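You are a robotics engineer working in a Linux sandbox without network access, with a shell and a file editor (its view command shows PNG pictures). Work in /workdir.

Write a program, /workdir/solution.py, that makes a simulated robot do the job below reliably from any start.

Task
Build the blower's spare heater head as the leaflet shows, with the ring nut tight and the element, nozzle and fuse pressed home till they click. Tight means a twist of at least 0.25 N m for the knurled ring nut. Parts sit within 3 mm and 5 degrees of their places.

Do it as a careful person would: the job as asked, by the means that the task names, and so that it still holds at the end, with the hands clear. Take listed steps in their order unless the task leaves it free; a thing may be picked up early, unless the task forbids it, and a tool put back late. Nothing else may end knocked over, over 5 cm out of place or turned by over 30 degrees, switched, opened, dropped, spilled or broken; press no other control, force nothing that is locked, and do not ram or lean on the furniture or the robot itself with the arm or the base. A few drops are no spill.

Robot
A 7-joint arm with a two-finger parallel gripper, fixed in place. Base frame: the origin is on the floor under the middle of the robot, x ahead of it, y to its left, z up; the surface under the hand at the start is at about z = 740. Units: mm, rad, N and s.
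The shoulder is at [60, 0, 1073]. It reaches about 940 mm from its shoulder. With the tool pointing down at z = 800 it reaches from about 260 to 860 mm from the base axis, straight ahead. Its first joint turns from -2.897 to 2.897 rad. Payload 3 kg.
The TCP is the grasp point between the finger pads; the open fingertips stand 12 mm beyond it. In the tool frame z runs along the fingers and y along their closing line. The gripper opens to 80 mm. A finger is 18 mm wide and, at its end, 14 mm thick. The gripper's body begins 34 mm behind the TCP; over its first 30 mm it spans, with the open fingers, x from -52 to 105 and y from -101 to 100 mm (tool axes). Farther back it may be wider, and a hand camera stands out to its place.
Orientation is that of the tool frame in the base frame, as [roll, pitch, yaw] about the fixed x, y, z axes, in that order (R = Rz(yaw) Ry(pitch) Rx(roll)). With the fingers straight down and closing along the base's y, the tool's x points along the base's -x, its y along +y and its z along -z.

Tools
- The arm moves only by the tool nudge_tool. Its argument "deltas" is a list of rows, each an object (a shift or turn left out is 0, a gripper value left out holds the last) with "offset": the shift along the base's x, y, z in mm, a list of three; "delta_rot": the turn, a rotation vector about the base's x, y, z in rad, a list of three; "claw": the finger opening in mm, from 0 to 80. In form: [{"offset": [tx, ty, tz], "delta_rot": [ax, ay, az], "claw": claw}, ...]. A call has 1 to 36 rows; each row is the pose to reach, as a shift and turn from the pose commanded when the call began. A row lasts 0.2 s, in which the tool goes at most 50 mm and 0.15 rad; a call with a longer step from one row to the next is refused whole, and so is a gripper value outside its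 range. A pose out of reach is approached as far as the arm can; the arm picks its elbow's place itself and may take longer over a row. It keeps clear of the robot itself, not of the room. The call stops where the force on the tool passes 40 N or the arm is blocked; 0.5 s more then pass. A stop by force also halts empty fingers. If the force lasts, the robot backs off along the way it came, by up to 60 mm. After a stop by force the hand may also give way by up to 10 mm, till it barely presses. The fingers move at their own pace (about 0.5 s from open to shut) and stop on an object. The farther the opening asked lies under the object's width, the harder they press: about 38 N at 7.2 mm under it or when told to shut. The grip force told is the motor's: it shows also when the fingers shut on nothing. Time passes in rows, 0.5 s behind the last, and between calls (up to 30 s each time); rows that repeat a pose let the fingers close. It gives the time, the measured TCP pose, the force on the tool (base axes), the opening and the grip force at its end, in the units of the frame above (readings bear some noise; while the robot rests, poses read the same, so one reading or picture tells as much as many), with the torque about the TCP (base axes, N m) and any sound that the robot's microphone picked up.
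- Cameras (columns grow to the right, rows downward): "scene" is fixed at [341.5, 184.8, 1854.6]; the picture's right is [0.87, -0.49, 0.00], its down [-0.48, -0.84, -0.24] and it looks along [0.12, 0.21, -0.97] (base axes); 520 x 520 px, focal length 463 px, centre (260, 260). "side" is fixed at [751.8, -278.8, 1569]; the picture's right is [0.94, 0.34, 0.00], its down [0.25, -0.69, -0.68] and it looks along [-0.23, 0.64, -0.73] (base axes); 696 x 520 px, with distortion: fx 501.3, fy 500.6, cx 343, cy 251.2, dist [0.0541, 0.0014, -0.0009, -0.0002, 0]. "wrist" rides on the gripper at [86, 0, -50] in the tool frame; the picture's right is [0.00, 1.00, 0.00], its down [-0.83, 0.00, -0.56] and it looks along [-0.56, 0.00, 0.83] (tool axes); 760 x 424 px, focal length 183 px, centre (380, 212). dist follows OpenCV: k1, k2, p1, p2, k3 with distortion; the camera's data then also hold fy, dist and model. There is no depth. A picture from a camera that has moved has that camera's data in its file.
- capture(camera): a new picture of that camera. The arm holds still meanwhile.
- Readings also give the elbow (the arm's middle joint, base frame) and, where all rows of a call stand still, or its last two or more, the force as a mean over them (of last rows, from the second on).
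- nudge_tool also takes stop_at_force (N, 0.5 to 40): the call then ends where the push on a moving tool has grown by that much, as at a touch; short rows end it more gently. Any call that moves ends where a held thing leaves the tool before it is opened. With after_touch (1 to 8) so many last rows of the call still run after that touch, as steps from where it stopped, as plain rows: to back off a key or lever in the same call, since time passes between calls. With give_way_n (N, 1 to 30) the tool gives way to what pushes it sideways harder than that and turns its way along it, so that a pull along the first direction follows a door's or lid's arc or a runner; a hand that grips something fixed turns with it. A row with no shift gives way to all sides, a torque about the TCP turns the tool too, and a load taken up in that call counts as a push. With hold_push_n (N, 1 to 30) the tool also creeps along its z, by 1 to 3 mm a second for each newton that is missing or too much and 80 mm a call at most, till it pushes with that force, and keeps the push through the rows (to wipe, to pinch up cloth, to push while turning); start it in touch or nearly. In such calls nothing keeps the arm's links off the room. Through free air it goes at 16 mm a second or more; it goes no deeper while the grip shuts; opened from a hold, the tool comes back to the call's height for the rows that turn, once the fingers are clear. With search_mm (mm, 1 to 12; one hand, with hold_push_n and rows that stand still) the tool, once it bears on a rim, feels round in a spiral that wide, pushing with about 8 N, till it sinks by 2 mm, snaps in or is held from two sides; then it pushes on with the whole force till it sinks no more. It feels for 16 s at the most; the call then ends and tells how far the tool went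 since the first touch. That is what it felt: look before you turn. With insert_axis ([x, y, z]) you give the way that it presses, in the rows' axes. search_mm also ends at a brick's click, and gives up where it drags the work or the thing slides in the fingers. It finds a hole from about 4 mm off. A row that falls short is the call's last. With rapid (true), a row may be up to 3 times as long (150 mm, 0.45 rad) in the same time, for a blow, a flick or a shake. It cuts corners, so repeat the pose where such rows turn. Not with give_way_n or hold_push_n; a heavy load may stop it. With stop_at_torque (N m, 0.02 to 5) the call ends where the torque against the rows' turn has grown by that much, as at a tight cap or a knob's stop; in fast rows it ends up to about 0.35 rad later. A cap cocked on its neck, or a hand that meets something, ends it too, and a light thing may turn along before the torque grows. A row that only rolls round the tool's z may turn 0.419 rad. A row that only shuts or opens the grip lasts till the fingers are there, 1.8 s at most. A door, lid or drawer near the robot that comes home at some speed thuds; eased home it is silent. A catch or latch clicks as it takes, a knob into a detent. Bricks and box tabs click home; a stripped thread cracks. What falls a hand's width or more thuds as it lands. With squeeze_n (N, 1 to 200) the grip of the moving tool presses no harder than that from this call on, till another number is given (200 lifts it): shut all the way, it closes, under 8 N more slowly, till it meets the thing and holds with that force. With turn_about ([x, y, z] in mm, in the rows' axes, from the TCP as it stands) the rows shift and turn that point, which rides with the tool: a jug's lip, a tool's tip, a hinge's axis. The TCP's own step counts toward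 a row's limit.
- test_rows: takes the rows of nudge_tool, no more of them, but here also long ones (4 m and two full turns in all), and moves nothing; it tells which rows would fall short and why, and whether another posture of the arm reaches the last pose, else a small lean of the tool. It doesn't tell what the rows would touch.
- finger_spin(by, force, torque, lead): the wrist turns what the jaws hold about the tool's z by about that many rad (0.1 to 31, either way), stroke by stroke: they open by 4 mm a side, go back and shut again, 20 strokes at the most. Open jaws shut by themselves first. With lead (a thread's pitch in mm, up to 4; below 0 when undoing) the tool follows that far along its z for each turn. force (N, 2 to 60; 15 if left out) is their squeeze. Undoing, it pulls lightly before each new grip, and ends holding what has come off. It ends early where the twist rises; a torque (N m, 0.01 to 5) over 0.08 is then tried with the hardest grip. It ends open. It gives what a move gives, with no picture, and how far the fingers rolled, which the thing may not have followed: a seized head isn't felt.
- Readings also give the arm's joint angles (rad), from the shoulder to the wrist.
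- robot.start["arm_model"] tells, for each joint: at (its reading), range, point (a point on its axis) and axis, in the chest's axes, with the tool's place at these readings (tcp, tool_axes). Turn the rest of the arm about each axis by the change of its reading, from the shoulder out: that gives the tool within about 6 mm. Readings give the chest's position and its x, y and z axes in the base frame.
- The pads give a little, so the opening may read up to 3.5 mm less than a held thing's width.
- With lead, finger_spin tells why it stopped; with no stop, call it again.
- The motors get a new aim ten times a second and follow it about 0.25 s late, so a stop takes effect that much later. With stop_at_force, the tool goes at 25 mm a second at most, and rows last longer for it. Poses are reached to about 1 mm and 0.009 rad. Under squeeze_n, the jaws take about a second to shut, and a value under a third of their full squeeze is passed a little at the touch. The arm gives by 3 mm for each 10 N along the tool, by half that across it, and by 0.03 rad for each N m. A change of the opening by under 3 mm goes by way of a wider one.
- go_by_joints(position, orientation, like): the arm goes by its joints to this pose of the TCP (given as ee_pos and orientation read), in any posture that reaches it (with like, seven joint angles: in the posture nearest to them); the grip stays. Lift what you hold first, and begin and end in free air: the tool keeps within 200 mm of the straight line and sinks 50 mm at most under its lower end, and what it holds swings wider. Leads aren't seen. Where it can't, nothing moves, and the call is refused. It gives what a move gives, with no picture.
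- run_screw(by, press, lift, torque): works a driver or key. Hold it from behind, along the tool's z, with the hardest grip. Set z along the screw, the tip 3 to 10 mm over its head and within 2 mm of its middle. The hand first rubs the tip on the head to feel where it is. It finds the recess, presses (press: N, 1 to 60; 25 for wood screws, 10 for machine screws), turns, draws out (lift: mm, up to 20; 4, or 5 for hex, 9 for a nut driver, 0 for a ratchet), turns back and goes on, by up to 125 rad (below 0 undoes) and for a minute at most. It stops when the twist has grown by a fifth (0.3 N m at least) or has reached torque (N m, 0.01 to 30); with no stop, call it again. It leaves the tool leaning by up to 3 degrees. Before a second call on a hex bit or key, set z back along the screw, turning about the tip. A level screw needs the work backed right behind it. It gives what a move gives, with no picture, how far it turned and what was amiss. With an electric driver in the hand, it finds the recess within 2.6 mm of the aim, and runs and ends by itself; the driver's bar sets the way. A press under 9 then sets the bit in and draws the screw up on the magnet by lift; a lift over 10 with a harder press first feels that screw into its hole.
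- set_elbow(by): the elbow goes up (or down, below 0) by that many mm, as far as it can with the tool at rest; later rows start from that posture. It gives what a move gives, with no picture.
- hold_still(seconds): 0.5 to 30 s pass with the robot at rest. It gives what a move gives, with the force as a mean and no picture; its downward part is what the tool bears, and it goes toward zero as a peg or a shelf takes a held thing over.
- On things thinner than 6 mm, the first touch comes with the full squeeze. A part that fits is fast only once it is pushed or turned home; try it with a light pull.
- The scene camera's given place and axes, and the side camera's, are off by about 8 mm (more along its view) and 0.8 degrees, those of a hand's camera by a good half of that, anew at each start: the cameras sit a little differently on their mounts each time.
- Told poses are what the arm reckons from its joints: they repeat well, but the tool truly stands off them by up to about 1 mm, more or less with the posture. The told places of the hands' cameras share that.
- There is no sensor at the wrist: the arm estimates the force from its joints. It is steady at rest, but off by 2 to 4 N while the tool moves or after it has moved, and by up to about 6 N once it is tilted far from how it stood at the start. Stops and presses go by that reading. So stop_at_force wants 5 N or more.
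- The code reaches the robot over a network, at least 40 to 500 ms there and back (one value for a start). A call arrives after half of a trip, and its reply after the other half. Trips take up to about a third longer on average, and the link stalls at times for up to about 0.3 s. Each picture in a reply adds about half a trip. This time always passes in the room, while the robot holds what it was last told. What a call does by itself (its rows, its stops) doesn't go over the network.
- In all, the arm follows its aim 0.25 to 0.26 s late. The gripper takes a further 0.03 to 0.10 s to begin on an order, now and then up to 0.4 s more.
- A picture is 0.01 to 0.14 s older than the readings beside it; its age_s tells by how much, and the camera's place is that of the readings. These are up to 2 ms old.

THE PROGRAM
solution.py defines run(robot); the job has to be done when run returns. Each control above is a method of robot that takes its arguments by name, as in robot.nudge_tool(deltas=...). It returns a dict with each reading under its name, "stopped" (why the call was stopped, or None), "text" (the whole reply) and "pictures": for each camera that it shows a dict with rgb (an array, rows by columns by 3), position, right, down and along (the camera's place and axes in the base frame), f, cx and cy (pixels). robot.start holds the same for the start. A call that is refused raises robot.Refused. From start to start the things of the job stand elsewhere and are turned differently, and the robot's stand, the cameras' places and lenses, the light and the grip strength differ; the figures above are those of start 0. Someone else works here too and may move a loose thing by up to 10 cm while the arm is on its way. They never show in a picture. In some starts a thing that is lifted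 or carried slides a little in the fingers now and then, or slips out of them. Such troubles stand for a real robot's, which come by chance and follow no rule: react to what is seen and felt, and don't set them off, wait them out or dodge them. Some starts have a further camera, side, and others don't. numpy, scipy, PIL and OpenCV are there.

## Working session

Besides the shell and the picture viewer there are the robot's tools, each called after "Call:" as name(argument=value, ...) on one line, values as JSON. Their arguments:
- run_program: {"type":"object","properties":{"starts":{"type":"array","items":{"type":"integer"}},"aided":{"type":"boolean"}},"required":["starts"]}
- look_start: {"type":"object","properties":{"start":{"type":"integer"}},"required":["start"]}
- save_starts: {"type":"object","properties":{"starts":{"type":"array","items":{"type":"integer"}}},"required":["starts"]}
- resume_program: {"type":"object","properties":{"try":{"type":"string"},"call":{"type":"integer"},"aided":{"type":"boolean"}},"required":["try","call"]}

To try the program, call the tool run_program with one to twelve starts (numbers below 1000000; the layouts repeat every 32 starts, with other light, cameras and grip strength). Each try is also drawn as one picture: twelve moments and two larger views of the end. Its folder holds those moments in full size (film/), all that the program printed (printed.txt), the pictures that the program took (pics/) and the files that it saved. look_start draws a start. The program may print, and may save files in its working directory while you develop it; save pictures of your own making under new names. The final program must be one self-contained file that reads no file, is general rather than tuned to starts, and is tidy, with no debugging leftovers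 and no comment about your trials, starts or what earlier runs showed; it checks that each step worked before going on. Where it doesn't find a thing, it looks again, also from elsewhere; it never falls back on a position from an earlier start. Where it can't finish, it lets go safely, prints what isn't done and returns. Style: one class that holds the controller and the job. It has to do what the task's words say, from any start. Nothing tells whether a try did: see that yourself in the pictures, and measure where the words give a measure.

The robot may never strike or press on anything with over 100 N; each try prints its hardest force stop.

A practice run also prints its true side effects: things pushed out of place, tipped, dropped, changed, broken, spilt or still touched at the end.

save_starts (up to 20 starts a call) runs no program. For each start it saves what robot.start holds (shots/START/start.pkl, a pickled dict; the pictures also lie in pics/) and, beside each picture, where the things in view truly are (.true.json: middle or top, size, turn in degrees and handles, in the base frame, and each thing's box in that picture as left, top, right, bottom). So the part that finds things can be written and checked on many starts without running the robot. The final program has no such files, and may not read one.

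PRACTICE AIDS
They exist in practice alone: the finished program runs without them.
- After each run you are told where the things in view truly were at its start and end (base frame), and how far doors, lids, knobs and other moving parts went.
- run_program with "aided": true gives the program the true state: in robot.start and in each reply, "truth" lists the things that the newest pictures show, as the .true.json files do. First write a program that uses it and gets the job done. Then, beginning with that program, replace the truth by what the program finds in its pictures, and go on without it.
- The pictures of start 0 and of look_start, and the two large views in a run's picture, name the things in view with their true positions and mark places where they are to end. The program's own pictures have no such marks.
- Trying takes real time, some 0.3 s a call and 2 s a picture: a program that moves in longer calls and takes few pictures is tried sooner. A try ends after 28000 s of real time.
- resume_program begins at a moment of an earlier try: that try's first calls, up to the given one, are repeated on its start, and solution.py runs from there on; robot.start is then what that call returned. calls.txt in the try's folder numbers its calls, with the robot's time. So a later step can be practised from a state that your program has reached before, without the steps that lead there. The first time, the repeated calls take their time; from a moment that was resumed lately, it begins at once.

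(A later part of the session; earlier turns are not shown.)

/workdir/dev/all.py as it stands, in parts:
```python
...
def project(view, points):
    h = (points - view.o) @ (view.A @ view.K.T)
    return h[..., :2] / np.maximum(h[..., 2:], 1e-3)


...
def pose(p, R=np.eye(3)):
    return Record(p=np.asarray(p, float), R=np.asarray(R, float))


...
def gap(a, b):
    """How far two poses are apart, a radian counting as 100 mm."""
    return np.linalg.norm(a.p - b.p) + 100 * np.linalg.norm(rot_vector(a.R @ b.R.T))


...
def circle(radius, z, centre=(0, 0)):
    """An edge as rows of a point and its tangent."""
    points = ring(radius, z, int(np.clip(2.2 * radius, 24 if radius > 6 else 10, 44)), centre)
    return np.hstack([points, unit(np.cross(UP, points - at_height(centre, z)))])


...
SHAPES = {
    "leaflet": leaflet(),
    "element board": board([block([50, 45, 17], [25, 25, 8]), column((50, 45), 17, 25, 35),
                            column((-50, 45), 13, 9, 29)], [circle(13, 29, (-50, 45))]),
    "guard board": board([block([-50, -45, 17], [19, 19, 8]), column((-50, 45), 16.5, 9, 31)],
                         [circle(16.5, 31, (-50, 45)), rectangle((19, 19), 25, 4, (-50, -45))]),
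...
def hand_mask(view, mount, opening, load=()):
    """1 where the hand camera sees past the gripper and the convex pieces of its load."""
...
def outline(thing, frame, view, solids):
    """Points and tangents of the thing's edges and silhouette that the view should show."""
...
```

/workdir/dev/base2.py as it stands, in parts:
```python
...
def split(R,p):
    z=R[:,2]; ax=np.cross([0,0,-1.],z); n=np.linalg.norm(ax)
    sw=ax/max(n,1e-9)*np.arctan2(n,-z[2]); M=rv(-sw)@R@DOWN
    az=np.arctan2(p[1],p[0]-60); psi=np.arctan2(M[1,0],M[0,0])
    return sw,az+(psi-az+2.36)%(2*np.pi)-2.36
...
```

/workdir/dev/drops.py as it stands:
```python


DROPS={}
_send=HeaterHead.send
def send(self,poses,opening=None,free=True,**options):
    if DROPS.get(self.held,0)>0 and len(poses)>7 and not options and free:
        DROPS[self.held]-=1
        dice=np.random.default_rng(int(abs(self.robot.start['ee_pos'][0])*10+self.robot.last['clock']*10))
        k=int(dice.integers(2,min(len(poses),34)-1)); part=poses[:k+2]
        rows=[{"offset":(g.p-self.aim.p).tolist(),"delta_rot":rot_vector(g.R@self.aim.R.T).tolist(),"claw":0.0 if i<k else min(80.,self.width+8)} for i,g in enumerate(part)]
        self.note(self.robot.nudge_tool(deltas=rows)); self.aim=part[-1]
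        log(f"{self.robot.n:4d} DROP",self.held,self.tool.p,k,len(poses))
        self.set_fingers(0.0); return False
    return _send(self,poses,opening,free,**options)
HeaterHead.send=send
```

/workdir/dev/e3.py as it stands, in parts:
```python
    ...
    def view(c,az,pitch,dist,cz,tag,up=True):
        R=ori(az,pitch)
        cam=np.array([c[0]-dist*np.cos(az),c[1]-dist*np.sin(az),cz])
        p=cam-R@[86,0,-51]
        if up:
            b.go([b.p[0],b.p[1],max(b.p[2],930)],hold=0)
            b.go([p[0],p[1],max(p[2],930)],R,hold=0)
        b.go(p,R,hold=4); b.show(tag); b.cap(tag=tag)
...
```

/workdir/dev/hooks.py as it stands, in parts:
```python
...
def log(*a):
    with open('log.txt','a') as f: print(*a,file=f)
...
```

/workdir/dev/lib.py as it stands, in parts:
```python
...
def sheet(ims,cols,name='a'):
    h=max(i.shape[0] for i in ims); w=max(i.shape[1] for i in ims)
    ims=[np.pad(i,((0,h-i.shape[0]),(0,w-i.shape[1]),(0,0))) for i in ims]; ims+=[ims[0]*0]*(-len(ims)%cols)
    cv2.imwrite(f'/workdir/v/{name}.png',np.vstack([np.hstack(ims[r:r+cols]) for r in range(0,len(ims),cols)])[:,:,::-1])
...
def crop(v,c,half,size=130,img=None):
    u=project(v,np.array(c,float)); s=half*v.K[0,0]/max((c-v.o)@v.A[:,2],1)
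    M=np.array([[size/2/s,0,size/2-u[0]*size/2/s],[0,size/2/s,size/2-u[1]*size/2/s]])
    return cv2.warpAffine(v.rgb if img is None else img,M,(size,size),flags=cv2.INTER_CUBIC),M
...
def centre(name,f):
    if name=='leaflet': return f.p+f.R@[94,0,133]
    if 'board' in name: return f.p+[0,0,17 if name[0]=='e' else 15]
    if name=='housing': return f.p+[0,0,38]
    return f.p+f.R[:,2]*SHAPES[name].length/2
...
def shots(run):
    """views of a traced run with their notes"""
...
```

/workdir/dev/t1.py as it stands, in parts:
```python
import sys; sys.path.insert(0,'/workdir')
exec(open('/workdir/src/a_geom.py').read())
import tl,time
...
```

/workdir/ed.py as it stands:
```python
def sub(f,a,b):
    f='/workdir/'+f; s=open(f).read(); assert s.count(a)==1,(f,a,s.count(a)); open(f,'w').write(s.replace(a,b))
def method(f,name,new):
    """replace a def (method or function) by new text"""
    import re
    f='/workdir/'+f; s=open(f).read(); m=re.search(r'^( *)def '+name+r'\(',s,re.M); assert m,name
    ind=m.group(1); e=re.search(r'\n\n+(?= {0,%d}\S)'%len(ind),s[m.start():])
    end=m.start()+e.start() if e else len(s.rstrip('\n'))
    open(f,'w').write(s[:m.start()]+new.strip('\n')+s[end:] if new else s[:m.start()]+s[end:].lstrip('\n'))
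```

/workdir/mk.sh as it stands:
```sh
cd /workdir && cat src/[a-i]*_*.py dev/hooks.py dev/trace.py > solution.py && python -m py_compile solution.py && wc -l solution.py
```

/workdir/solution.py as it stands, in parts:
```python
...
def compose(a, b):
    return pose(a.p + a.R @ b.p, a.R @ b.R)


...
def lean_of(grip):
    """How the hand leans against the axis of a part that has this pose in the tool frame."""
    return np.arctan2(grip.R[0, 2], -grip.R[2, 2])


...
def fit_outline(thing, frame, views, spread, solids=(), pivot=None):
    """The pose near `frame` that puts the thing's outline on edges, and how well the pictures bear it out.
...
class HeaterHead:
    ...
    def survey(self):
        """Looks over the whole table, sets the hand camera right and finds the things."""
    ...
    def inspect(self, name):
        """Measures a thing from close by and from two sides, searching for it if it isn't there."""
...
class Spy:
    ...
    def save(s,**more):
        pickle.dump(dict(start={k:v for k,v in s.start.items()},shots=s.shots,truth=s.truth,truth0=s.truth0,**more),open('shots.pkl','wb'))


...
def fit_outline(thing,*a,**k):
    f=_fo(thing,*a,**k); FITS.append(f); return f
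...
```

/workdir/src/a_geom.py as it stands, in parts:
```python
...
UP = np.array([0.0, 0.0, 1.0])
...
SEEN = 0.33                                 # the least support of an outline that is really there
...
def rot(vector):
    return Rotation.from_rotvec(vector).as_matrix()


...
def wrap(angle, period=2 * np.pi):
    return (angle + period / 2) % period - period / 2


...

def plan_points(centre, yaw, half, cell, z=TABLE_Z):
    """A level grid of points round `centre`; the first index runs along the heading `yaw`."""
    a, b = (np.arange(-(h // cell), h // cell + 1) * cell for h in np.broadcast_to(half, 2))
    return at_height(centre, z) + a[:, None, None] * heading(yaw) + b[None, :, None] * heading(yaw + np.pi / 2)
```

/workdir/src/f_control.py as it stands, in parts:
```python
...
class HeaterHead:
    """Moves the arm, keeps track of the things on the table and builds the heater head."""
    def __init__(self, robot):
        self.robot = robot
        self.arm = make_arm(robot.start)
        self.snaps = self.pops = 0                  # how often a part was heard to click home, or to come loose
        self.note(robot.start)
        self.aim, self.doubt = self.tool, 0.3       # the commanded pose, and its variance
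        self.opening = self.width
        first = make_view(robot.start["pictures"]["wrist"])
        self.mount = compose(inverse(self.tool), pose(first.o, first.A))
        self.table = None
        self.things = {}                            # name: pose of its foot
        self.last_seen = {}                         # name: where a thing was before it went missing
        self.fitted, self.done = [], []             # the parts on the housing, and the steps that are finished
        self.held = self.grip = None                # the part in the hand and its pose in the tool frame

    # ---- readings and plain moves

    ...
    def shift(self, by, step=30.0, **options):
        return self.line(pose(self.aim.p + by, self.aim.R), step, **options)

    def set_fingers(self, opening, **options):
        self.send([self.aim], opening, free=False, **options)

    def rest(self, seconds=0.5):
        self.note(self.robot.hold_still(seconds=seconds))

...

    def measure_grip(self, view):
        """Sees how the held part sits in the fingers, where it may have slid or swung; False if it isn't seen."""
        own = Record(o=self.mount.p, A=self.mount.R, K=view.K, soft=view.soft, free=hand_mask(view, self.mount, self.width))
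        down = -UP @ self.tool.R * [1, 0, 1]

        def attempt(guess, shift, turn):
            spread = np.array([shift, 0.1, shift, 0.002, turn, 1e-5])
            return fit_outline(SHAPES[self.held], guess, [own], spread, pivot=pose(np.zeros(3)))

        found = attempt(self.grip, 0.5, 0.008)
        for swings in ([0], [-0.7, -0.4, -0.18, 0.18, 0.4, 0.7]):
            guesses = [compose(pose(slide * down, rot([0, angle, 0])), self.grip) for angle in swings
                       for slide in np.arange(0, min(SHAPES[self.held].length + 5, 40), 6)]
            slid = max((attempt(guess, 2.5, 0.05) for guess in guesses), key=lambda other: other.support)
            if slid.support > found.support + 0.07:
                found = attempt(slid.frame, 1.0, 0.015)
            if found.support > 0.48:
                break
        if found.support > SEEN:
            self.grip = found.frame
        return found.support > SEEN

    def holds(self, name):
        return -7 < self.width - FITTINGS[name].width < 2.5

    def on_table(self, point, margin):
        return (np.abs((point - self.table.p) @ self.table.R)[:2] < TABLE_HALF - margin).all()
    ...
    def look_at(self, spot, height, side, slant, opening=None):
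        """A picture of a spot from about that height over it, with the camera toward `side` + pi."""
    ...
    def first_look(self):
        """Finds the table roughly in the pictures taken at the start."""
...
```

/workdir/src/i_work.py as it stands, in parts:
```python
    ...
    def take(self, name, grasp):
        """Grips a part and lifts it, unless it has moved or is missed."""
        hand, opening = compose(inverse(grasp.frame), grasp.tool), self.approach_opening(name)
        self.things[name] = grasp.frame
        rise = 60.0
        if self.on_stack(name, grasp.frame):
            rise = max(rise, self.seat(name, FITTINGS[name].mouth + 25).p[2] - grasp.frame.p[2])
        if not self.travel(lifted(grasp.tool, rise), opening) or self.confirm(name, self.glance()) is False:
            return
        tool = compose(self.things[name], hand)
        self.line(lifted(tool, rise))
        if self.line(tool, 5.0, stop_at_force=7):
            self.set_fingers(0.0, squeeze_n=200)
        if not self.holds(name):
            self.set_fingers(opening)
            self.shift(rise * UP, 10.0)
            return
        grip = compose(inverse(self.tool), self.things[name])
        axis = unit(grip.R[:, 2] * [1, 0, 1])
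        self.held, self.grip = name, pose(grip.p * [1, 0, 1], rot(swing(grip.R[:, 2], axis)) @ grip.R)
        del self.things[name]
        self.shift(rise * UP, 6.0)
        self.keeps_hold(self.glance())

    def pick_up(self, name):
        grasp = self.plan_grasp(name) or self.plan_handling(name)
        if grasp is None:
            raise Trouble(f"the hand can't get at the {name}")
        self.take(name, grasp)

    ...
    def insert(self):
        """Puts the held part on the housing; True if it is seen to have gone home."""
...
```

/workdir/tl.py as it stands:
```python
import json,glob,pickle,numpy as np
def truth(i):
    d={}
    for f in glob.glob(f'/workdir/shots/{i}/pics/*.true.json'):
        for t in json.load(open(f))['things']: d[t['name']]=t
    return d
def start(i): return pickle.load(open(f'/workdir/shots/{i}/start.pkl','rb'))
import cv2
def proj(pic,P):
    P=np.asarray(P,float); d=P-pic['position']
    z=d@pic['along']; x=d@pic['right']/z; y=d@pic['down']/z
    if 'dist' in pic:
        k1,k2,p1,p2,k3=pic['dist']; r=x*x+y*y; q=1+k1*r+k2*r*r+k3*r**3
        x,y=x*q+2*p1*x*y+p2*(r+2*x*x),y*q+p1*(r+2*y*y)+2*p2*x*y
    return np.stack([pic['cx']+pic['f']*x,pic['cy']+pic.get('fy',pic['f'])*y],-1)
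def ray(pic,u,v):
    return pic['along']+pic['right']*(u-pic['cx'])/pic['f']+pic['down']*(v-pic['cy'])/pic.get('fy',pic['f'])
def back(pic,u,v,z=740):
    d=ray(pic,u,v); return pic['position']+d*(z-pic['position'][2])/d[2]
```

```bash
cd /workdir; ./lg 029_start35 '[a-z]' 64 125 | cut -c1-200;  ./lg 029_start39 '[a-z]' 38 60 | cut -c1-200
```

```text
 64 133.4 inspect element [375.6 715. 811.1] y-58.4 t0.0 sup 0.58 Telement [376 715 810] y-59 t0 [751 869]
 67 137.0 confirm True element [374.5 715.2 811.1] y-58.4 t0.0 d[-1.12 0.24 -0.] sup 0.46/83 Telement [376 715 810] y-59 t0 [751 869]
 73 147.6 measure_grip True w25.6 [-0.7 -0. 90.43] ax0.28 -> [-0.76 0.01 90.62] ax0.33 near 0.49/71 best 0.50 n8 element [374.5 715.3 870.3] y-58.4 t0.0 Telement [376 715 870] y-59 t1 [810 929]
 73 147.6 take element True c0.1 w25.6 q[1.12 0.98 0.07 0.99 -0.06 1.18 -0.15]
 76 152.2 measure_grip True w25.4 [-0.76 0.01 90.62] ax0.33 -> [-13.97 0.12 113.34] ax5.36 near 0.38/70 best 0.49 n51 element [404.4 441. 884.1] y-31.1 t5.0 Telement [407 433 906] y-31 t1 [847 966]
 76 152.2 confirm True housing [425.2 433.9 778.3] y-31.3 t0.0 d[0.3 0.04 0.01] sup 0.51/198 Thousing [425 434 778] y-31 t0 [740 816]
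 79 156.0 measure_grip True w25.4 [-13.97 0.12 113.34] ax5.36 -> [-14. 0.14 113.33] ax5.36 near 0.45/92 best 0.45 n50 element [407.6 433.2 907.3] y-31.3 t0.2 Telement [409 427 930] y-31 t5 [870 990]
 79 156.0 confirm True housing [425.4 433.6 778.3] y-31.3 t0.0 d[0.14 -0.29 0.01] sup 0.52/194 Thousing [425 434 778] y-31 t0 [740 816]
 79 156.0 line_up [407.37 432.87 740.26] q[0.78 0.18 0.13 2.13 -0.12 0.89 -0.82]
 81 161.2 sink True to 86.2 foot [0.03 0.83 85.61] off [0.03 0.83] lag [-0.1 0.5 -0.4] F[-1.2 -0.1 -1.7] c0
 82 163.1 sink True to 81.6 foot [0.43 -0.26 81.81] off [0.43 -0.26] lag [0.4 -0.2 -0.2] F[-1.1 -0.5 -1.5] c0
 83 165.1 sink True to 77.8 foot [0.23 -0.36 78.01] off [0.23 -0.36] lag [0.4 -0.4 -0.] F[-0.4 -0.5 -1.6] c0
 84 167.1 sink True to 74.0 foot [-0.47 -0.06 73.51] off [-0.47 -0.06] lag [-0.2 -0.3 -0.5] F[-0.6 -0.1 -0.9] c0
 85 169.0 sink True to 69.5 foot [-0.17 0.04 69.91] off [-0.17 0.04] lag [-0.1 -0.2 -0.1] F[-0.3 -1. -0.9] c0
 86 170.8 sink True to 65.9 foot [-0.27 0.04 66.21] off [-0.27 0.04] lag [-0.2 -0.2 0.2] F[-0.4 0.1 -0.6] c0
 87 172.8 sink True to 62.2 foot [-0.07 0.44 61.81] off [-0.07 0.44] lag [-0.1 0.2 -0.2] F[0.7 -1.4 0.1] c0
 88 174.7 sink True to 57.8 foot [0.03 -0.36 58.11] off [0.03 -0.36] lag [-0. -0.4 0.1] F[-1. 0.3 -0.5] c0
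 88 174.7 feed True
 101 189.9 press False z 906.2 foot [1.01 1.16 51.81] c0
 102 193.4 insert element False c0
 107 204.2 swing_joints True q[1.14 0.88 0.04 0.97 -0.03 1.29 -0.89]
 111 211.6 swing_joints True q[1.13 0.8 0.04 1.23 -0.18 0.9 -2.6]
 118 225.0 swing_joints True q[1.09 0.18 0.01 1.94 -0.11 1.25 -0.38]
 125 235.7 swing_joints True q[0.19 0.57 -0.01 1.36 -0.1 1.44 -0.41]
 38 90.2 confirm True element [675.3 203.5 811.] y-60.9 t0.0 d[0.71 -1.33 0.01] sup 0.45/83 Telement [676 205 810] y-61 t0 [751 869]
 42 DROP element [674.7 203.3 871.8] 3 11
 45 100.3 measure_grip True w5.1 [-0.52 0. 90.23] ax0.22 -> [-3.45 -0.28 113.62] ax1.29 near 0.42/46 best 0.54 n9 element [676.7 202.5 817.1] y-61.0 t1.2 Telement [676 204 810] y-61 t1 [751 869]
 45 100.3 take element True c0.2 w5.1 q[0.39 0.55 -0.08 1.83 0.06 0.77 0.56]
 48 106.0 measure_grip True w5.1 [-3.45 -0.28 113.62] ax1.29 -> [-3.25 -0.57 113.62] ax1.21 near 0.51/57 best 0.57 n8 element [623. -167.6 907.5] y-5.9 t0.2 Telement [622 -168 901] y-5 t1 [841 960]
 48 106.0 confirm True housing [639.5 -158.5 778.4] y-5.9 t0.0 d[0.15 -0.11 0.] sup 0.51/193 Thousing [639 -158 778] y-6 t0 [740 816]
 48 106.0 line_up [623.52 -166.9 740.39] q[-0.17 0.25 -0.13 2.04 0.01 0.87 -0.98]
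 49 108.2 feed False
 50 109.3 note_loss element at [622.9 -167.7 944.2]
 51 110.8 insert element False c0
 57 120.6 inspect element [623.8 -168.3 855.8] y-5.9 t0.0 sup 0.42 Telement [623 -167 854] y-8 t0 [795 913]
```

```bash
cd /workdir; cat > dev/t30.py <<'EOF'
exec(open('/workdir/dev/lib.py').read())
V=[v for v in shots(sys.argv[1]) if v.held and int(sys.argv[2])<=v.n<=int(sys.argv[3])]
ims=[]
for v in V:
    after=pose(*v.notes[-1]['grip'])
    im=np.clip(v.rgb*(110/max(np.median(v.rgb),30)),0,255).astype(np.uint8)[60:380,250:510]; im=cv2.resize(im,None,fx=1.6,fy=1.6,interpolation=cv2.INTER_CUBIC)
    own=Record(o=v.mount.p,A=v.mount.R,K=v.K,soft=v.soft,free=hand_mask(v,v.mount,v.width))
    for g,c in ((v.grip,(255,0,255)),(after,(0,255,0))):
        P,_=outline(SHAPES[v.held],g,own,())
        for u in (project(own,P)-[250,60]+.5)*1.6-.5: cv2.circle(im,tuple(int(k*8) for k in u),7,c,-1,cv2.LINE_AA,3)
    ims.append(im)
sheet(ims,3)
EOF
python dev/t30.py 029_start35 73 79
```

```text
(no output)
```

View /workdir/v/a.png

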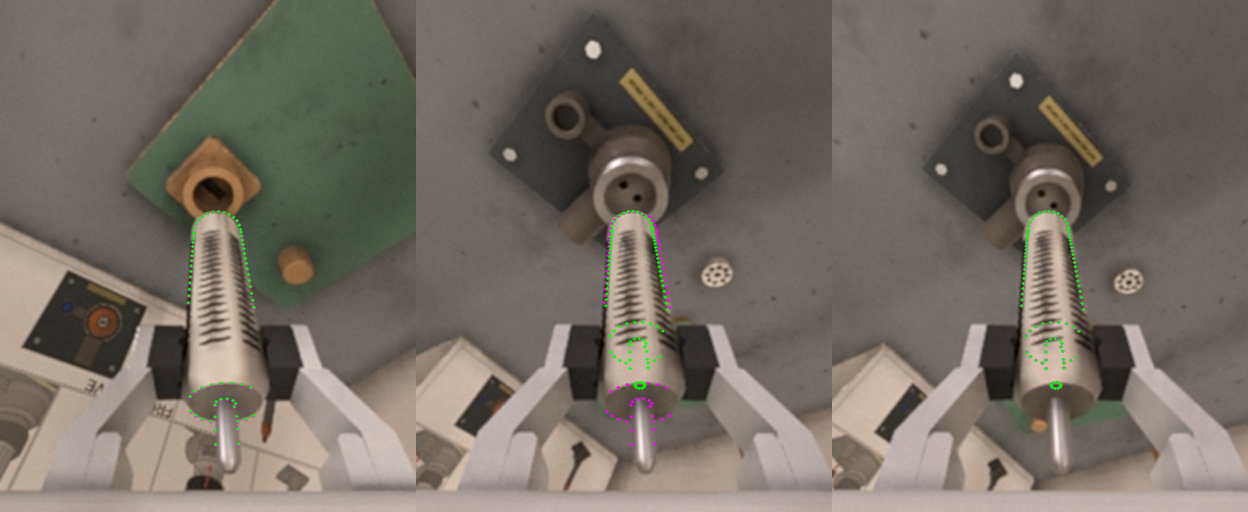

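```bash
cd /workdir; cat > dev/t31.py <<'EOF'
exec(open('/workdir/dev/lib.py').read())
def band(v):
    g=v.log.mean(2); return cv2.GaussianBlur(g,(0,0),1.0)-cv2.GaussianBlur(g,(0,0),3.0)
def region(v,g):
    load=[p@g.R.T+g.p for p in SHAPES[v.held].pieces]
    return (hand_mask(v,v.mount,v.width)>0)&(cv2.dilate(hand_mask(v,v.mount,v.width,load),np.ones((5,5)))==0)
res={}
for r in sorted(glob.glob('/workdir/runs/02[1249]_*')):
    r=r.split('/')[-1]
    try: V=shots(r)
    except Exception: continue
    last=None
    for v in V:
        if v.held and last is not None and last.held==v.held and v.width>5:
            g0=v.grip; g1=pose(*v.notes[-1]['grip']) if v.notes[-1]['grip'] else g0
            m=region(v,g0); a,b=band(last),band(v)
            c=np.corrcoef(a[m],b[m])[0,1]; cs=[np.corrcoef(a[m],np.roll(b,k,0)[m])[0,1] for k in (3,8)]
            res.setdefault(v.held,[]).append(f"{c:.2f}/{max(cs):.1f}"+(f"[{r[1:3]}_{r[9:]}:{v.n} d{gap(g0,g1):.0f}]" if gap(g0,g1)>2 else ''))
        last=v
for k,x in res.items(): print(k,' '.join(x))
EOF
OMP_NUM_THREADS=1 python dev/t31.py
```

```text
element 0.89/0.1 0.73/0.3[21_21:42 d4] 0.93/0.3 0.83/0.5 0.92/0.2 0.92/0.3 0.89/0.2 0.84/0.4 0.95/0.2 0.86/0.1 0.79/0.2 0.90/0.5 0.79/0.6 0.81/0.4 0.94/0.2 0.91/0.5[29_35:76 d35] 0.99/0.6 0.92/0.5 0.94/0.5 0.94/0.6 0.93/0.6 0.98/0.6 0.99/0.6 0.98/0.5 0.92/0.5 0.96/0.6 0.96/0.6 0.97/0.6 0.91/0.5 0.95/0.6 0.99/0.6 0.97/0.6 0.91/0.5 0.95/0.6 0.95/0.6 0.98/0.6 0.95/0.2 0.87/0.7 0.86/0.1 0.96/0.2
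sleeve 0.89/0.1 0.76/0.1 0.83/0.3 0.91/0.2 0.95/0.2 0.94/0.2 0.97/0.1 0.95/0.2 0.80/-0.0 0.38/0.3 0.80/0.0 0.93/0.1 0.92/0.2 0.87/0.1 0.94/0.2
disc 0.97/-0.0 0.98/-0.0 0.96/-0.0 0.96/-0.0 0.99/-0.0 0.96/0.0 0.94/-0.0 0.96/0.0 -0.50/0.2[24_2:157 d5] 0.56/0.1 0.95/0.0
guard 0.91/0.0 0.73/0.4 0.83/0.1 0.89/0.1 0.93/0.0 0.84/0.1 0.87/-0.0 0.87/0.1 0.41/0.4 0.80/0.1 0.92/0.3
nut 0.63/0.0 0.47/0.1 0.54/0.0 0.83/0.1 0.61/0.1 0.38/0.1 0.66/0.0 0.45/0.1 0.36/0.1 0.76/0.1 0.54/0.2 0.83/0.2 0.72/0.6 0.76/0.2 0.73/0.1 0.02/0.0 0.74/0.2
nozzle 0.73/0.5 0.78/0.5 0.87/0.6[22_1:405 d5] 0.59/0.3 0.49/0.2 0.34/0.4 0.47/0.6[22_6:372 d4] 0.77/0.6[22_6:426 d41] 0.67/0.5 0.67/0.5 0.93/0.7 0.91/0.7[22_8:424 d4] 0.88/0.6 0.59/0.5 0.68/0.3 0.71/0.4 0.51/0.7[24_19:340 d3] 0.65/0.5 0.67/0.4 0.81/0.5
fuse 0.43/0.1 0.33/0.0 0.67/0.0 -0.09/0.4 0.25/0.1 0.65/-0.1 -0.04/0.6 0.30/0.1 0.59/-0.1 -0.10/0.5 0.29/0.0 0.60/-0.0 -0.07/0.5 0.25/0.1 0.64/-0.1 -0.01/0.5 0.22/0.1 0.64/-0.1 -0.06/0.5 0.21/0.1 0.63/-0.1 -0.13/0.5 0.17/0.1 0.67/-0.1 -0.10/0.5 0.17/0.1 0.67/-0.0 0.08/0.5 0.44/0.0 0.74/0.2 0.95/0.3 0.95/0.3 0.95/0.3 0.95/0.3 0.93/0.2 0.95/0.3 0.93/0.3 0.48/0.0 0.80/-0.0 0.93/0.1 0.98/0.1
```

```bash
cd /workdir; python - <<'EOF'
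from ed import *
sub('dev/drops.py',"and not options and free:","and not options and free and np.linalg.norm((poses[-1].p-self.aim.p)[:2])>60:")
sub('dev/drops.py',"        self.set_fingers(0.0); return False","        self.rest(); self.set_fingers(0.0); return False")
method('src/f_control.py','measure_grip','''    def measure_grip(self, view):
        """Sees how the held part sits in the fingers, where it may have slid or swung."""
        own = Record(o=self.mount.p, A=self.mount.R, K=view.K, soft=view.soft, free=hand_mask(view, self.mount, self.width))
        down = -UP @ self.tool.R * [1, 0, 1]

        def attempt(guess, shift, turn):
            spread = np.array([shift, 0.1, shift, 0.002, turn, 1e-5])
            found = fit_outline(SHAPES[self.held], guess, [own], spread, pivot=pose(np.zeros(3)))
            found.merit = found.support - 0.6 * min(abs(wrap(lean_of(found.frame) - lean_of(self.grip))), 0.1)
            return found

        found = attempt(self.grip, 0.5, 0.008)
        part = (own.free > 0) & (cv2.dilate(view.free, np.ones((5, 5))) == 0)
        still = self.grip_view is not None and likeness(self.grip_view, view, part) > 0.76
        for swings in () if still else ([0], [-0.7, -0.4, -0.18, 0.18, 0.4, 0.7]):
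            guesses = [compose(pose(slide * down, rot([0, angle, 0])), self.grip) for angle in swings
                       for slide in np.arange(0, min(SHAPES[self.held].length + 5, 40), 6)]
            slid = max((attempt(guess, 2.5, 0.05 if any(swings) else 0.015) for guess in guesses),
                       key=lambda other: other.merit)
            if slid.merit > found.merit + 0.07:
                found = attempt(slid.frame, 1.0, 0.015)
            if found.support > 0.48:
                break
        if found.support > SEEN:
            self.grip, self.grip_view = found.frame, view
''')
sub('src/a_geom.py','''def plan_points(''','''def likeness(a, b, region):
    """The correlation of the fine detail that two views show in a region."""
    details = [cv2.GaussianBlur(grey, (0, 0), 1) - cv2.GaussianBlur(grey, (0, 0), 3)
               for grey in (a.log.mean(2), b.log.mean(2))]
    return np.corrcoef([detail[region] for detail in details])[0, 1] if region.sum() > 100 else 0.0


def plan_points(''')
sub('src/f_control.py','''        self.held = self.grip = None                # the part in the hand and its pose in the tool frame
''','''        self.held = self.grip = None                # the part in the hand and its pose in the tool frame
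        self.grip_view = None                       # the picture in which that pose was last measured
''')
sub('src/i_work.py','''        del self.things[name]
        self.shift(rise * UP, 6.0)''','''        self.grip_view = None
        del self.things[name]
        self.shift(rise * UP, 6.0)''')
EOF
grep -n "measure_grip" src/*.py; sh mk.sh; cat dev/drops.py >> solution.py; cat >> solution.py <<'EOF'
def run(robot):
    spy=Spy(robot); job=HeaterHead(spy); DROPS['element']=1
    try:
        job.first_look(); job.survey(); job.inspect('element'); job.pick_up('element')
        if not job.held: job.inspect('element'); job.pick_up('element')
        job.insert(); job.inspect('element'); f=job.things['element']
        a=np.arctan2(f.R[1,2],f.R[0,2])
        for h,da,sl in ((75,0,1.0),(90,0.6,0.7),(90,-0.6,0.7),(90,1.57,0.3)):
            job.look_at(f.p+4*f.R[:,2],h,a+da,sl)
    except Trouble as e: print(e)
    spy.save()
EOF
```

```text
src/f_control.py:229:    def measure_grip(self, view):
src/i_work.py:68:            self.measure_grip(view)
1941 solution.py
```

Call:
run_program(starts=[32,35,37,39,41,42], aided=true)

```text
start 32: the program ran to its end; ended at 198 s after 110 calls; force stops 0; side effects: none; picture: runs/030_start32/film.png
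truly, at the start (base frame, mm): heater housing middle [379.0, 400.0, 778.0], turned 171.0 degrees; mica sleeve middle [521.0, 562.0, 785.0], turned -46.0 degrees; diffuser disc middle [225.0, 752.0, 746.0], turned 144.0 degrees; ribbed guard middle [828.0, 168.0, 809.0], turned 18.0 degrees; heating element middle [371.0, 623.0, 810.0], turned -45.0 degrees; knurled ring nut middle [575.0, 199.0, 750.0], turned -120.0 degrees; copper nozzle middle [535.0, 344.0, 766.0], turned -54.0 degrees; thermal fuse middle [815.0, 72.0, 769.0], turned -15.0 degrees
truly, at the end (base frame, mm): heater housing middle [379.0, 400.0, 778.0], turned 171.0 degrees; mica sleeve middle [521.0, 562.0, 785.0], turned -46.0 degrees; diffuser disc middle [225.0, 752.0, 746.0], turned 144.0 degrees; ribbed guard middle [828.0, 168.0, 809.0], turned 18.0 degrees; heating element middle [353.0, 499.0, 761.0], turned -36.0 degrees; knurled ring nut middle [575.0, 199.0, 750.0], turned -120.0 degrees; copper nozzle middle [535.0, 344.0, 766.0], turned -54.0 degrees; thermal fuse middle [815.0, 72.0, 769.0], turned -15.0 degrees; element board middle [304.0, 627.0, 757.0], turned -45.0 degrees; heater leaflet middle [560.0, 768.0, 873.0], turned -34.0 degrees

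start 35: the program ran to its end; ended at 175 s after 81 calls; force stops 0; side effects: none; picture: runs/030_start35/film.png
truly, at the start (base frame, mm): heater housing middle [425.0, 434.0, 778.0], turned -31.0 degrees; mica sleeve middle [138.0, 779.0, 785.0], turned 60.0 degrees; diffuser disc middle [286.0, 526.0, 746.0], turned -123.0 degrees; ribbed guard middle [709.0, 514.0, 800.0], turned 15.0 degrees; heating element middle [377.0, 715.0, 810.0], turned -58.0 degrees; knurled ring nut middle [605.0, 265.0, 756.0], turned 47.0 degrees; copper nozzle middle [732.0, 180.0, 775.0], turned 168.0 degrees; thermal fuse middle [659.0, 431.0, 760.0], turned -60.0 degrees
truly, at the end (base frame, mm): heater housing middle [425.0, 434.0, 778.0], turned -31.0 degrees; mica sleeve middle [138.0, 779.0, 785.0], turned 60.0 degrees; diffuser disc middle [286.0, 526.0, 746.0], turned -123.0 degrees; ribbed guard middle [709.0, 514.0, 800.0], turned 15.0 degrees; heating element middle [334.0, 601.0, 753.0], turned -60.0 degrees; knurled ring nut middle [605.0, 265.0, 756.0], turned 47.0 degrees; copper nozzle middle [732.0, 180.0, 775.0], turned 168.0 degrees; thermal fuse middle [659.0, 431.0, 760.0], turned -60.0 degrees; element board middle [312.0, 734.0, 757.0], turned -58.0 degrees; heater leaflet middle [493.0, 928.0, 873.0], turned -48.0 degrees

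start 37: the program ran to its end; ended at 158 s after 80 calls; force stops 0; side effects: none; picture: runs/030_start37/film.png
truly, at the start (base frame, mm): heater housing middle [307.0, 437.0, 778.0], turned 21.0 degrees; mica sleeve middle [124.0, 747.0, 794.0], turned 20.0 degrees; diffuser disc middle [443.0, 574.0, 746.0], turned -73.0 degrees; ribbed guard middle [551.0, 353.0, 800.0], turned 30.0 degrees; heating element middle [276.0, 752.0, 810.0], turned -13.0 degrees; knurled ring nut middle [824.0, 237.0, 755.0], turned 33.0 degrees; copper nozzle middle [750.0, 316.0, 772.0], turned 160.0 degrees; thermal fuse middle [418.0, 301.0, 760.0], turned 147.0 degrees; guard board middle [672.0, 244.0, 755.0], turned -41.0 degrees
truly, at the end (base frame, mm): heater housing middle [307.0, 437.0, 778.0], turned 21.0 degrees; mica sleeve middle [123.0, 747.0, 794.0], turned 20.0 degrees; diffuser disc middle [443.0, 574.0, 746.0], turned -73.0 degrees; ribbed guard middle [551.0, 353.0, 800.0], turned 30.0 degrees; heating element middle [310.0, 474.0, 789.0], turned -29.0 degrees; knurled ring nut middle [824.0, 237.0, 755.0], turned 33.0 degrees; copper nozzle middle [750.0, 316.0, 772.0], turned 160.0 degrees; thermal fuse middle [418.0, 301.0, 760.0], turned 147.0 degrees; element board middle [217.0, 720.0, 757.0], turned -13.0 degrees

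start 39: the program ran to its end; ended at 189 s after 84 calls; force stops 0; side effects: none; picture: runs/030_start39/film.png
truly, at the start (base frame, mm): heater housing middle [639.0, -158.0, 778.0], turned -6.0 degrees; mica sleeve middle [456.0, 208.0, 757.0], turned 117.0 degrees; diffuser disc middle [565.0, 252.0, 755.0], turned -16.0 degrees; ribbed guard middle [687.0, -454.0, 809.0], turned 140.0 degrees; heating element middle [676.0, 205.0, 810.0], turned -61.0 degrees; knurled ring nut middle [484.0, -357.0, 750.0], turned -113.0 degrees; copper nozzle middle [581.0, -600.0, 775.0], turned 146.0 degrees; thermal fuse middle [764.0, -202.0, 760.0], turned -168.0 degrees
truly, at the end (base frame, mm): heater housing middle [639.0, -158.0, 778.0], turned -6.0 degrees; mica sleeve middle [456.0, 208.0, 757.0], turned 117.0 degrees; diffuser disc middle [565.0, 252.0, 755.0], turned -16.0 degrees; ribbed guard middle [687.0, -454.0, 809.0], turned 140.0 degrees; heating element middle [628.0, 85.0, 753.0], turned -50.0 degrees; knurled ring nut middle [484.0, -357.0, 750.0], turned -113.0 degrees; copper nozzle middle [581.0, -600.0, 775.0], turned 146.0 degrees; thermal fuse middle [764.0, -202.0, 760.0], turned -168.0 degrees; element board middle [612.0, 226.0, 757.0], turned -61.0 degrees; heater leaflet middle [915.0, 32.0, 873.0], turned -85.0 degrees

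start 41: the program ran to its end; ended at 204 s after 102 calls; force stops 0; side effects: none; picture: runs/030_start41/film.png
truly, at the start (base frame, mm): heater housing middle [542.0, 527.0, 778.0], turned 85.0 degrees; mica sleeve middle [393.0, 713.0, 785.0], turned 146.0 degrees; diffuser disc middle [346.0, 465.0, 746.0], turned -43.0 degrees; ribbed guard middle [531.0, 319.0, 800.0], turned 127.0 degrees; heating element middle [282.0, 647.0, 810.0], turned -42.0 degrees; knurled ring nut middle [830.0, 167.0, 759.0], turned 112.0 degrees; copper nozzle middle [702.0, 365.0, 766.0], turned 175.0 degrees; thermal fuse middle [453.0, 337.0, 760.0], turned -117.0 degrees; guard board middle [742.0, 174.0, 755.0], turned -45.0 degrees
truly, at the end (base frame, mm): heater housing middle [542.0, 527.0, 778.0], turned 85.0 degrees; mica sleeve middle [393.0, 713.0, 785.0], turned 146.0 degrees; diffuser disc middle [346.0, 465.0, 746.0], turned -43.0 degrees; ribbed guard middle [531.0, 319.0, 800.0], turned 127.0 degrees; heating element middle [462.0, 575.0, 762.0], turned -117.0 degrees; knurled ring nut middle [830.0, 167.0, 759.0], turned 112.0 degrees; copper nozzle middle [702.0, 365.0, 766.0], turned 175.0 degrees; thermal fuse middle [453.0, 337.0, 760.0], turned -117.0 degrees; element board middle [215.0, 647.0, 757.0], turned -42.0 degrees; heater leaflet middle [556.0, 827.0, 873.0], turned -45.0 degrees; guard board middle [742.0, 174.0, 755.0], turned -45.0 degrees

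start 42: the program ran to its end; ended at 166 s after 88 calls; force stops 0; side effects: none; picture: runs/030_start42/film.png
truly, at the start (base frame, mm): heater housing middle [568.0, -18.0, 778.0], turned -99.0 degrees; mica sleeve middle [648.0, 431.0, 785.0], turned -140.0 degrees; diffuser disc middle [691.0, -100.0, 746.0], turned -127.0 degrees; ribbed guard middle [500.0, -192.0, 800.0], turned -78.0 degrees; heating element middle [646.0, 171.0, 810.0], turned -117.0 degrees; knurled ring nut middle [354.0, -367.0, 750.0], turned 174.0 degrees; copper nozzle middle [648.0, -178.0, 766.0], turned 24.0 degrees; thermal fuse middle [639.0, -554.0, 760.0], turned 177.0 degrees; element board middle [629.0, 236.0, 757.0], turned -117.0 degrees
truly, at the end (base frame, mm): heater housing middle [568.0, -18.0, 778.0], turned -99.0 degrees; mica sleeve middle [648.0, 431.0, 785.0], turned -140.0 degrees; diffuser disc middle [691.0, -100.0, 746.0], turned -127.0 degrees; ribbed guard middle [500.0, -192.0, 800.0], turned -78.0 degrees; heating element middle [560.0, -1.0, 853.0], turned -99.0 degrees; knurled ring nut middle [354.0, -367.0, 750.0], turned 174.0 degrees; copper nozzle middle [648.0, -178.0, 766.0], turned 24.0 degrees; thermal fuse middle [639.0, -554.0, 760.0], turned 177.0 degrees; element board middle [629.0, 236.0, 757.0], turned -117.0 degrees; guard board middle [615.0, -399.0, 755.0], turned -85.0 degrees
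```

```bash
cd /workdir; for s in 32 35 37 39 41 42; do echo == $s; ./lg 030_start$s 'DROP|search|inspect|False|FAILED|Error' 40 | cut -c1-170; done
```

```text
== 32
 46 DROP element [394.6 498. 922.7] 2 8
 48 97.6 travel FAILED [395.7 407.44 938.43] gap 118.4 q[0.74 0.35 0.25 2.02 -0.11 0.78 -1.13]
 51 99.8 insert element False c0
 88 158.6 search element [356. 505. 759.7] y-130.5 t98.8 Telement [353 499 761] y-36 t80 [738 785]
 95 175.4 inspect element [356.2 504.7 760.3] y-131.0 t97.7 sup 0.63 Telement [353 499 761] y-36 t80 [738 785]
== 35
 45 DROP element [405. 587.9 918.3] 2 10
 47 106.5 travel FAILED [407.07 433.15 938.88] gap 181.3 q[0.98 0.57 0.07 1.66 -0.05 0.92 -0.47]
 50 109.3 insert element False c0
 60 128.4 search element [332.2 602.2 752.9] y-150.0 t89.0 Telement [334 601 753] y-60 t90 [736 770]
 67 141.9 inspect element [332.6 601.8 753.6] y-150.5 t89.4 sup 0.52 Telement [334 601 753] y-60 t90 [736 770]
 68 148.6 swing_joints False q[0.68 0.99 0.54 1.37 -0.37 1.11 -2.4]
 70 149.9 swing_joints False q[0.68 0.99 0.54 1.37 -0.36 1.11 -2.4]
== 37
 45 DROP element [300.6 454.9 934.9] 7 11
 47 100.1 travel FAILED [296.56 422.85 938.57] gap 38.4 q[1.11 0.1 -0.03 2.33 0. 0.72 -1.58]
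 50 102.4 insert element False c0
 59 120.3 search element [313.4 478.1 767.3] y-150.5 t92.3 Telement [310 474 789] y-29 t60 [744 834]
 66 133.8 inspect element [311.8 478.1 768.8] y-150.6 t92.6 sup 0.47 Telement [310 474 789] y-29 t60 [744 834]
== 39
 45 DROP element [683.8 73.7 914.9] 2 13
 47 107.2 travel FAILED [623.41 -167.3 939.2] gap 313.7 q[-0.03 0.43 0.15 1.91 -0.09 0.81 -1.18]
 50 109.8 insert element False c0
 60 129.4 search element [627.7 84.5 754.] y-137.0 t89.4 Telement [628 85 753] y-50 t90 [738 768]
 67 142.1 inspect element [627.4 85.1 753.] y34.0 t90.4 sup 0.59 Telement [628 85 753] y-50 t90 [738 768]
 68 149.7 swing_joints False q[-0.3 0.76 0.56 1.78 -0.49 1. -2.94]
 70 150.9 swing_joints False q[-0.3 0.76 0.56 1.78 -0.49 1. -2.94]
 77 174.1 swing_joints False q[-0.55 0.84 0.84 1.82 -0.65 1.08 -2.63]
 79 175.3 swing_joints False q[-0.55 0.84 0.84 1.82 -0.65 1.08 -2.63]
== 41
 44 DROP element [550.7 512.7 939.3] 8 10
 46 103.2 travel FAILED [550.63 512.75 938.99] gap 0.8 q[0.84 0.63 -0.05 1.49 0.03 1.02 -0.43]
 49 105.8 insert element False c0
 65 135.6 search element [557.4 690.5 766.9] y-45.3 t90.0 Telement [462 575 762] y-117 t103 [730 793]
 82 166.3 search element [461.6 574.7 761.7] y-43.3 t102.7 Telement [462 575 762] y-117 t103 [730 793]
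 89 179.5 inspect element [462.1 575.3 762.3] y-43.3 t103.2 sup 0.63 Telement [462 575 762] y-117 t103 [730 793]
== 42
 75 134.9 inspect element [560.7 -1.4 854.6] y-99.0 t0.0 sup 0.61 Telement [560 -1 853] y-99 t0 [794 912]
```

```bash
cd /workdir; cat > dev/t32.py <<'EOF'
exec(open('/workdir/dev/lib.py').read())
ims=[]
for r in (32,35,37,39,41):
    V=shots(f'030_start{r}'); k=max(i for i,v in enumerate(V) if any(n.get('what')=='inspect' for n in v.notes)); f=V[k].things['element']
    W=V[k-1:k+1]; row=[]
    for v in W:
        im,M=crop(v,centre('element',f),85,250); row.append(im)
    for v in (V[k+1:]+V[k:]*3)[:3]:
        im,M=crop(v,f.p+f.R[:,2]*8,32,250); row.append(im)
    ims+=[np.clip(im*(110/max(np.median(im),30)),0,255).astype(np.uint8) for im in row]
sheet(ims,5)
EOF
python dev/t32.py
```

```text
(no output)
```

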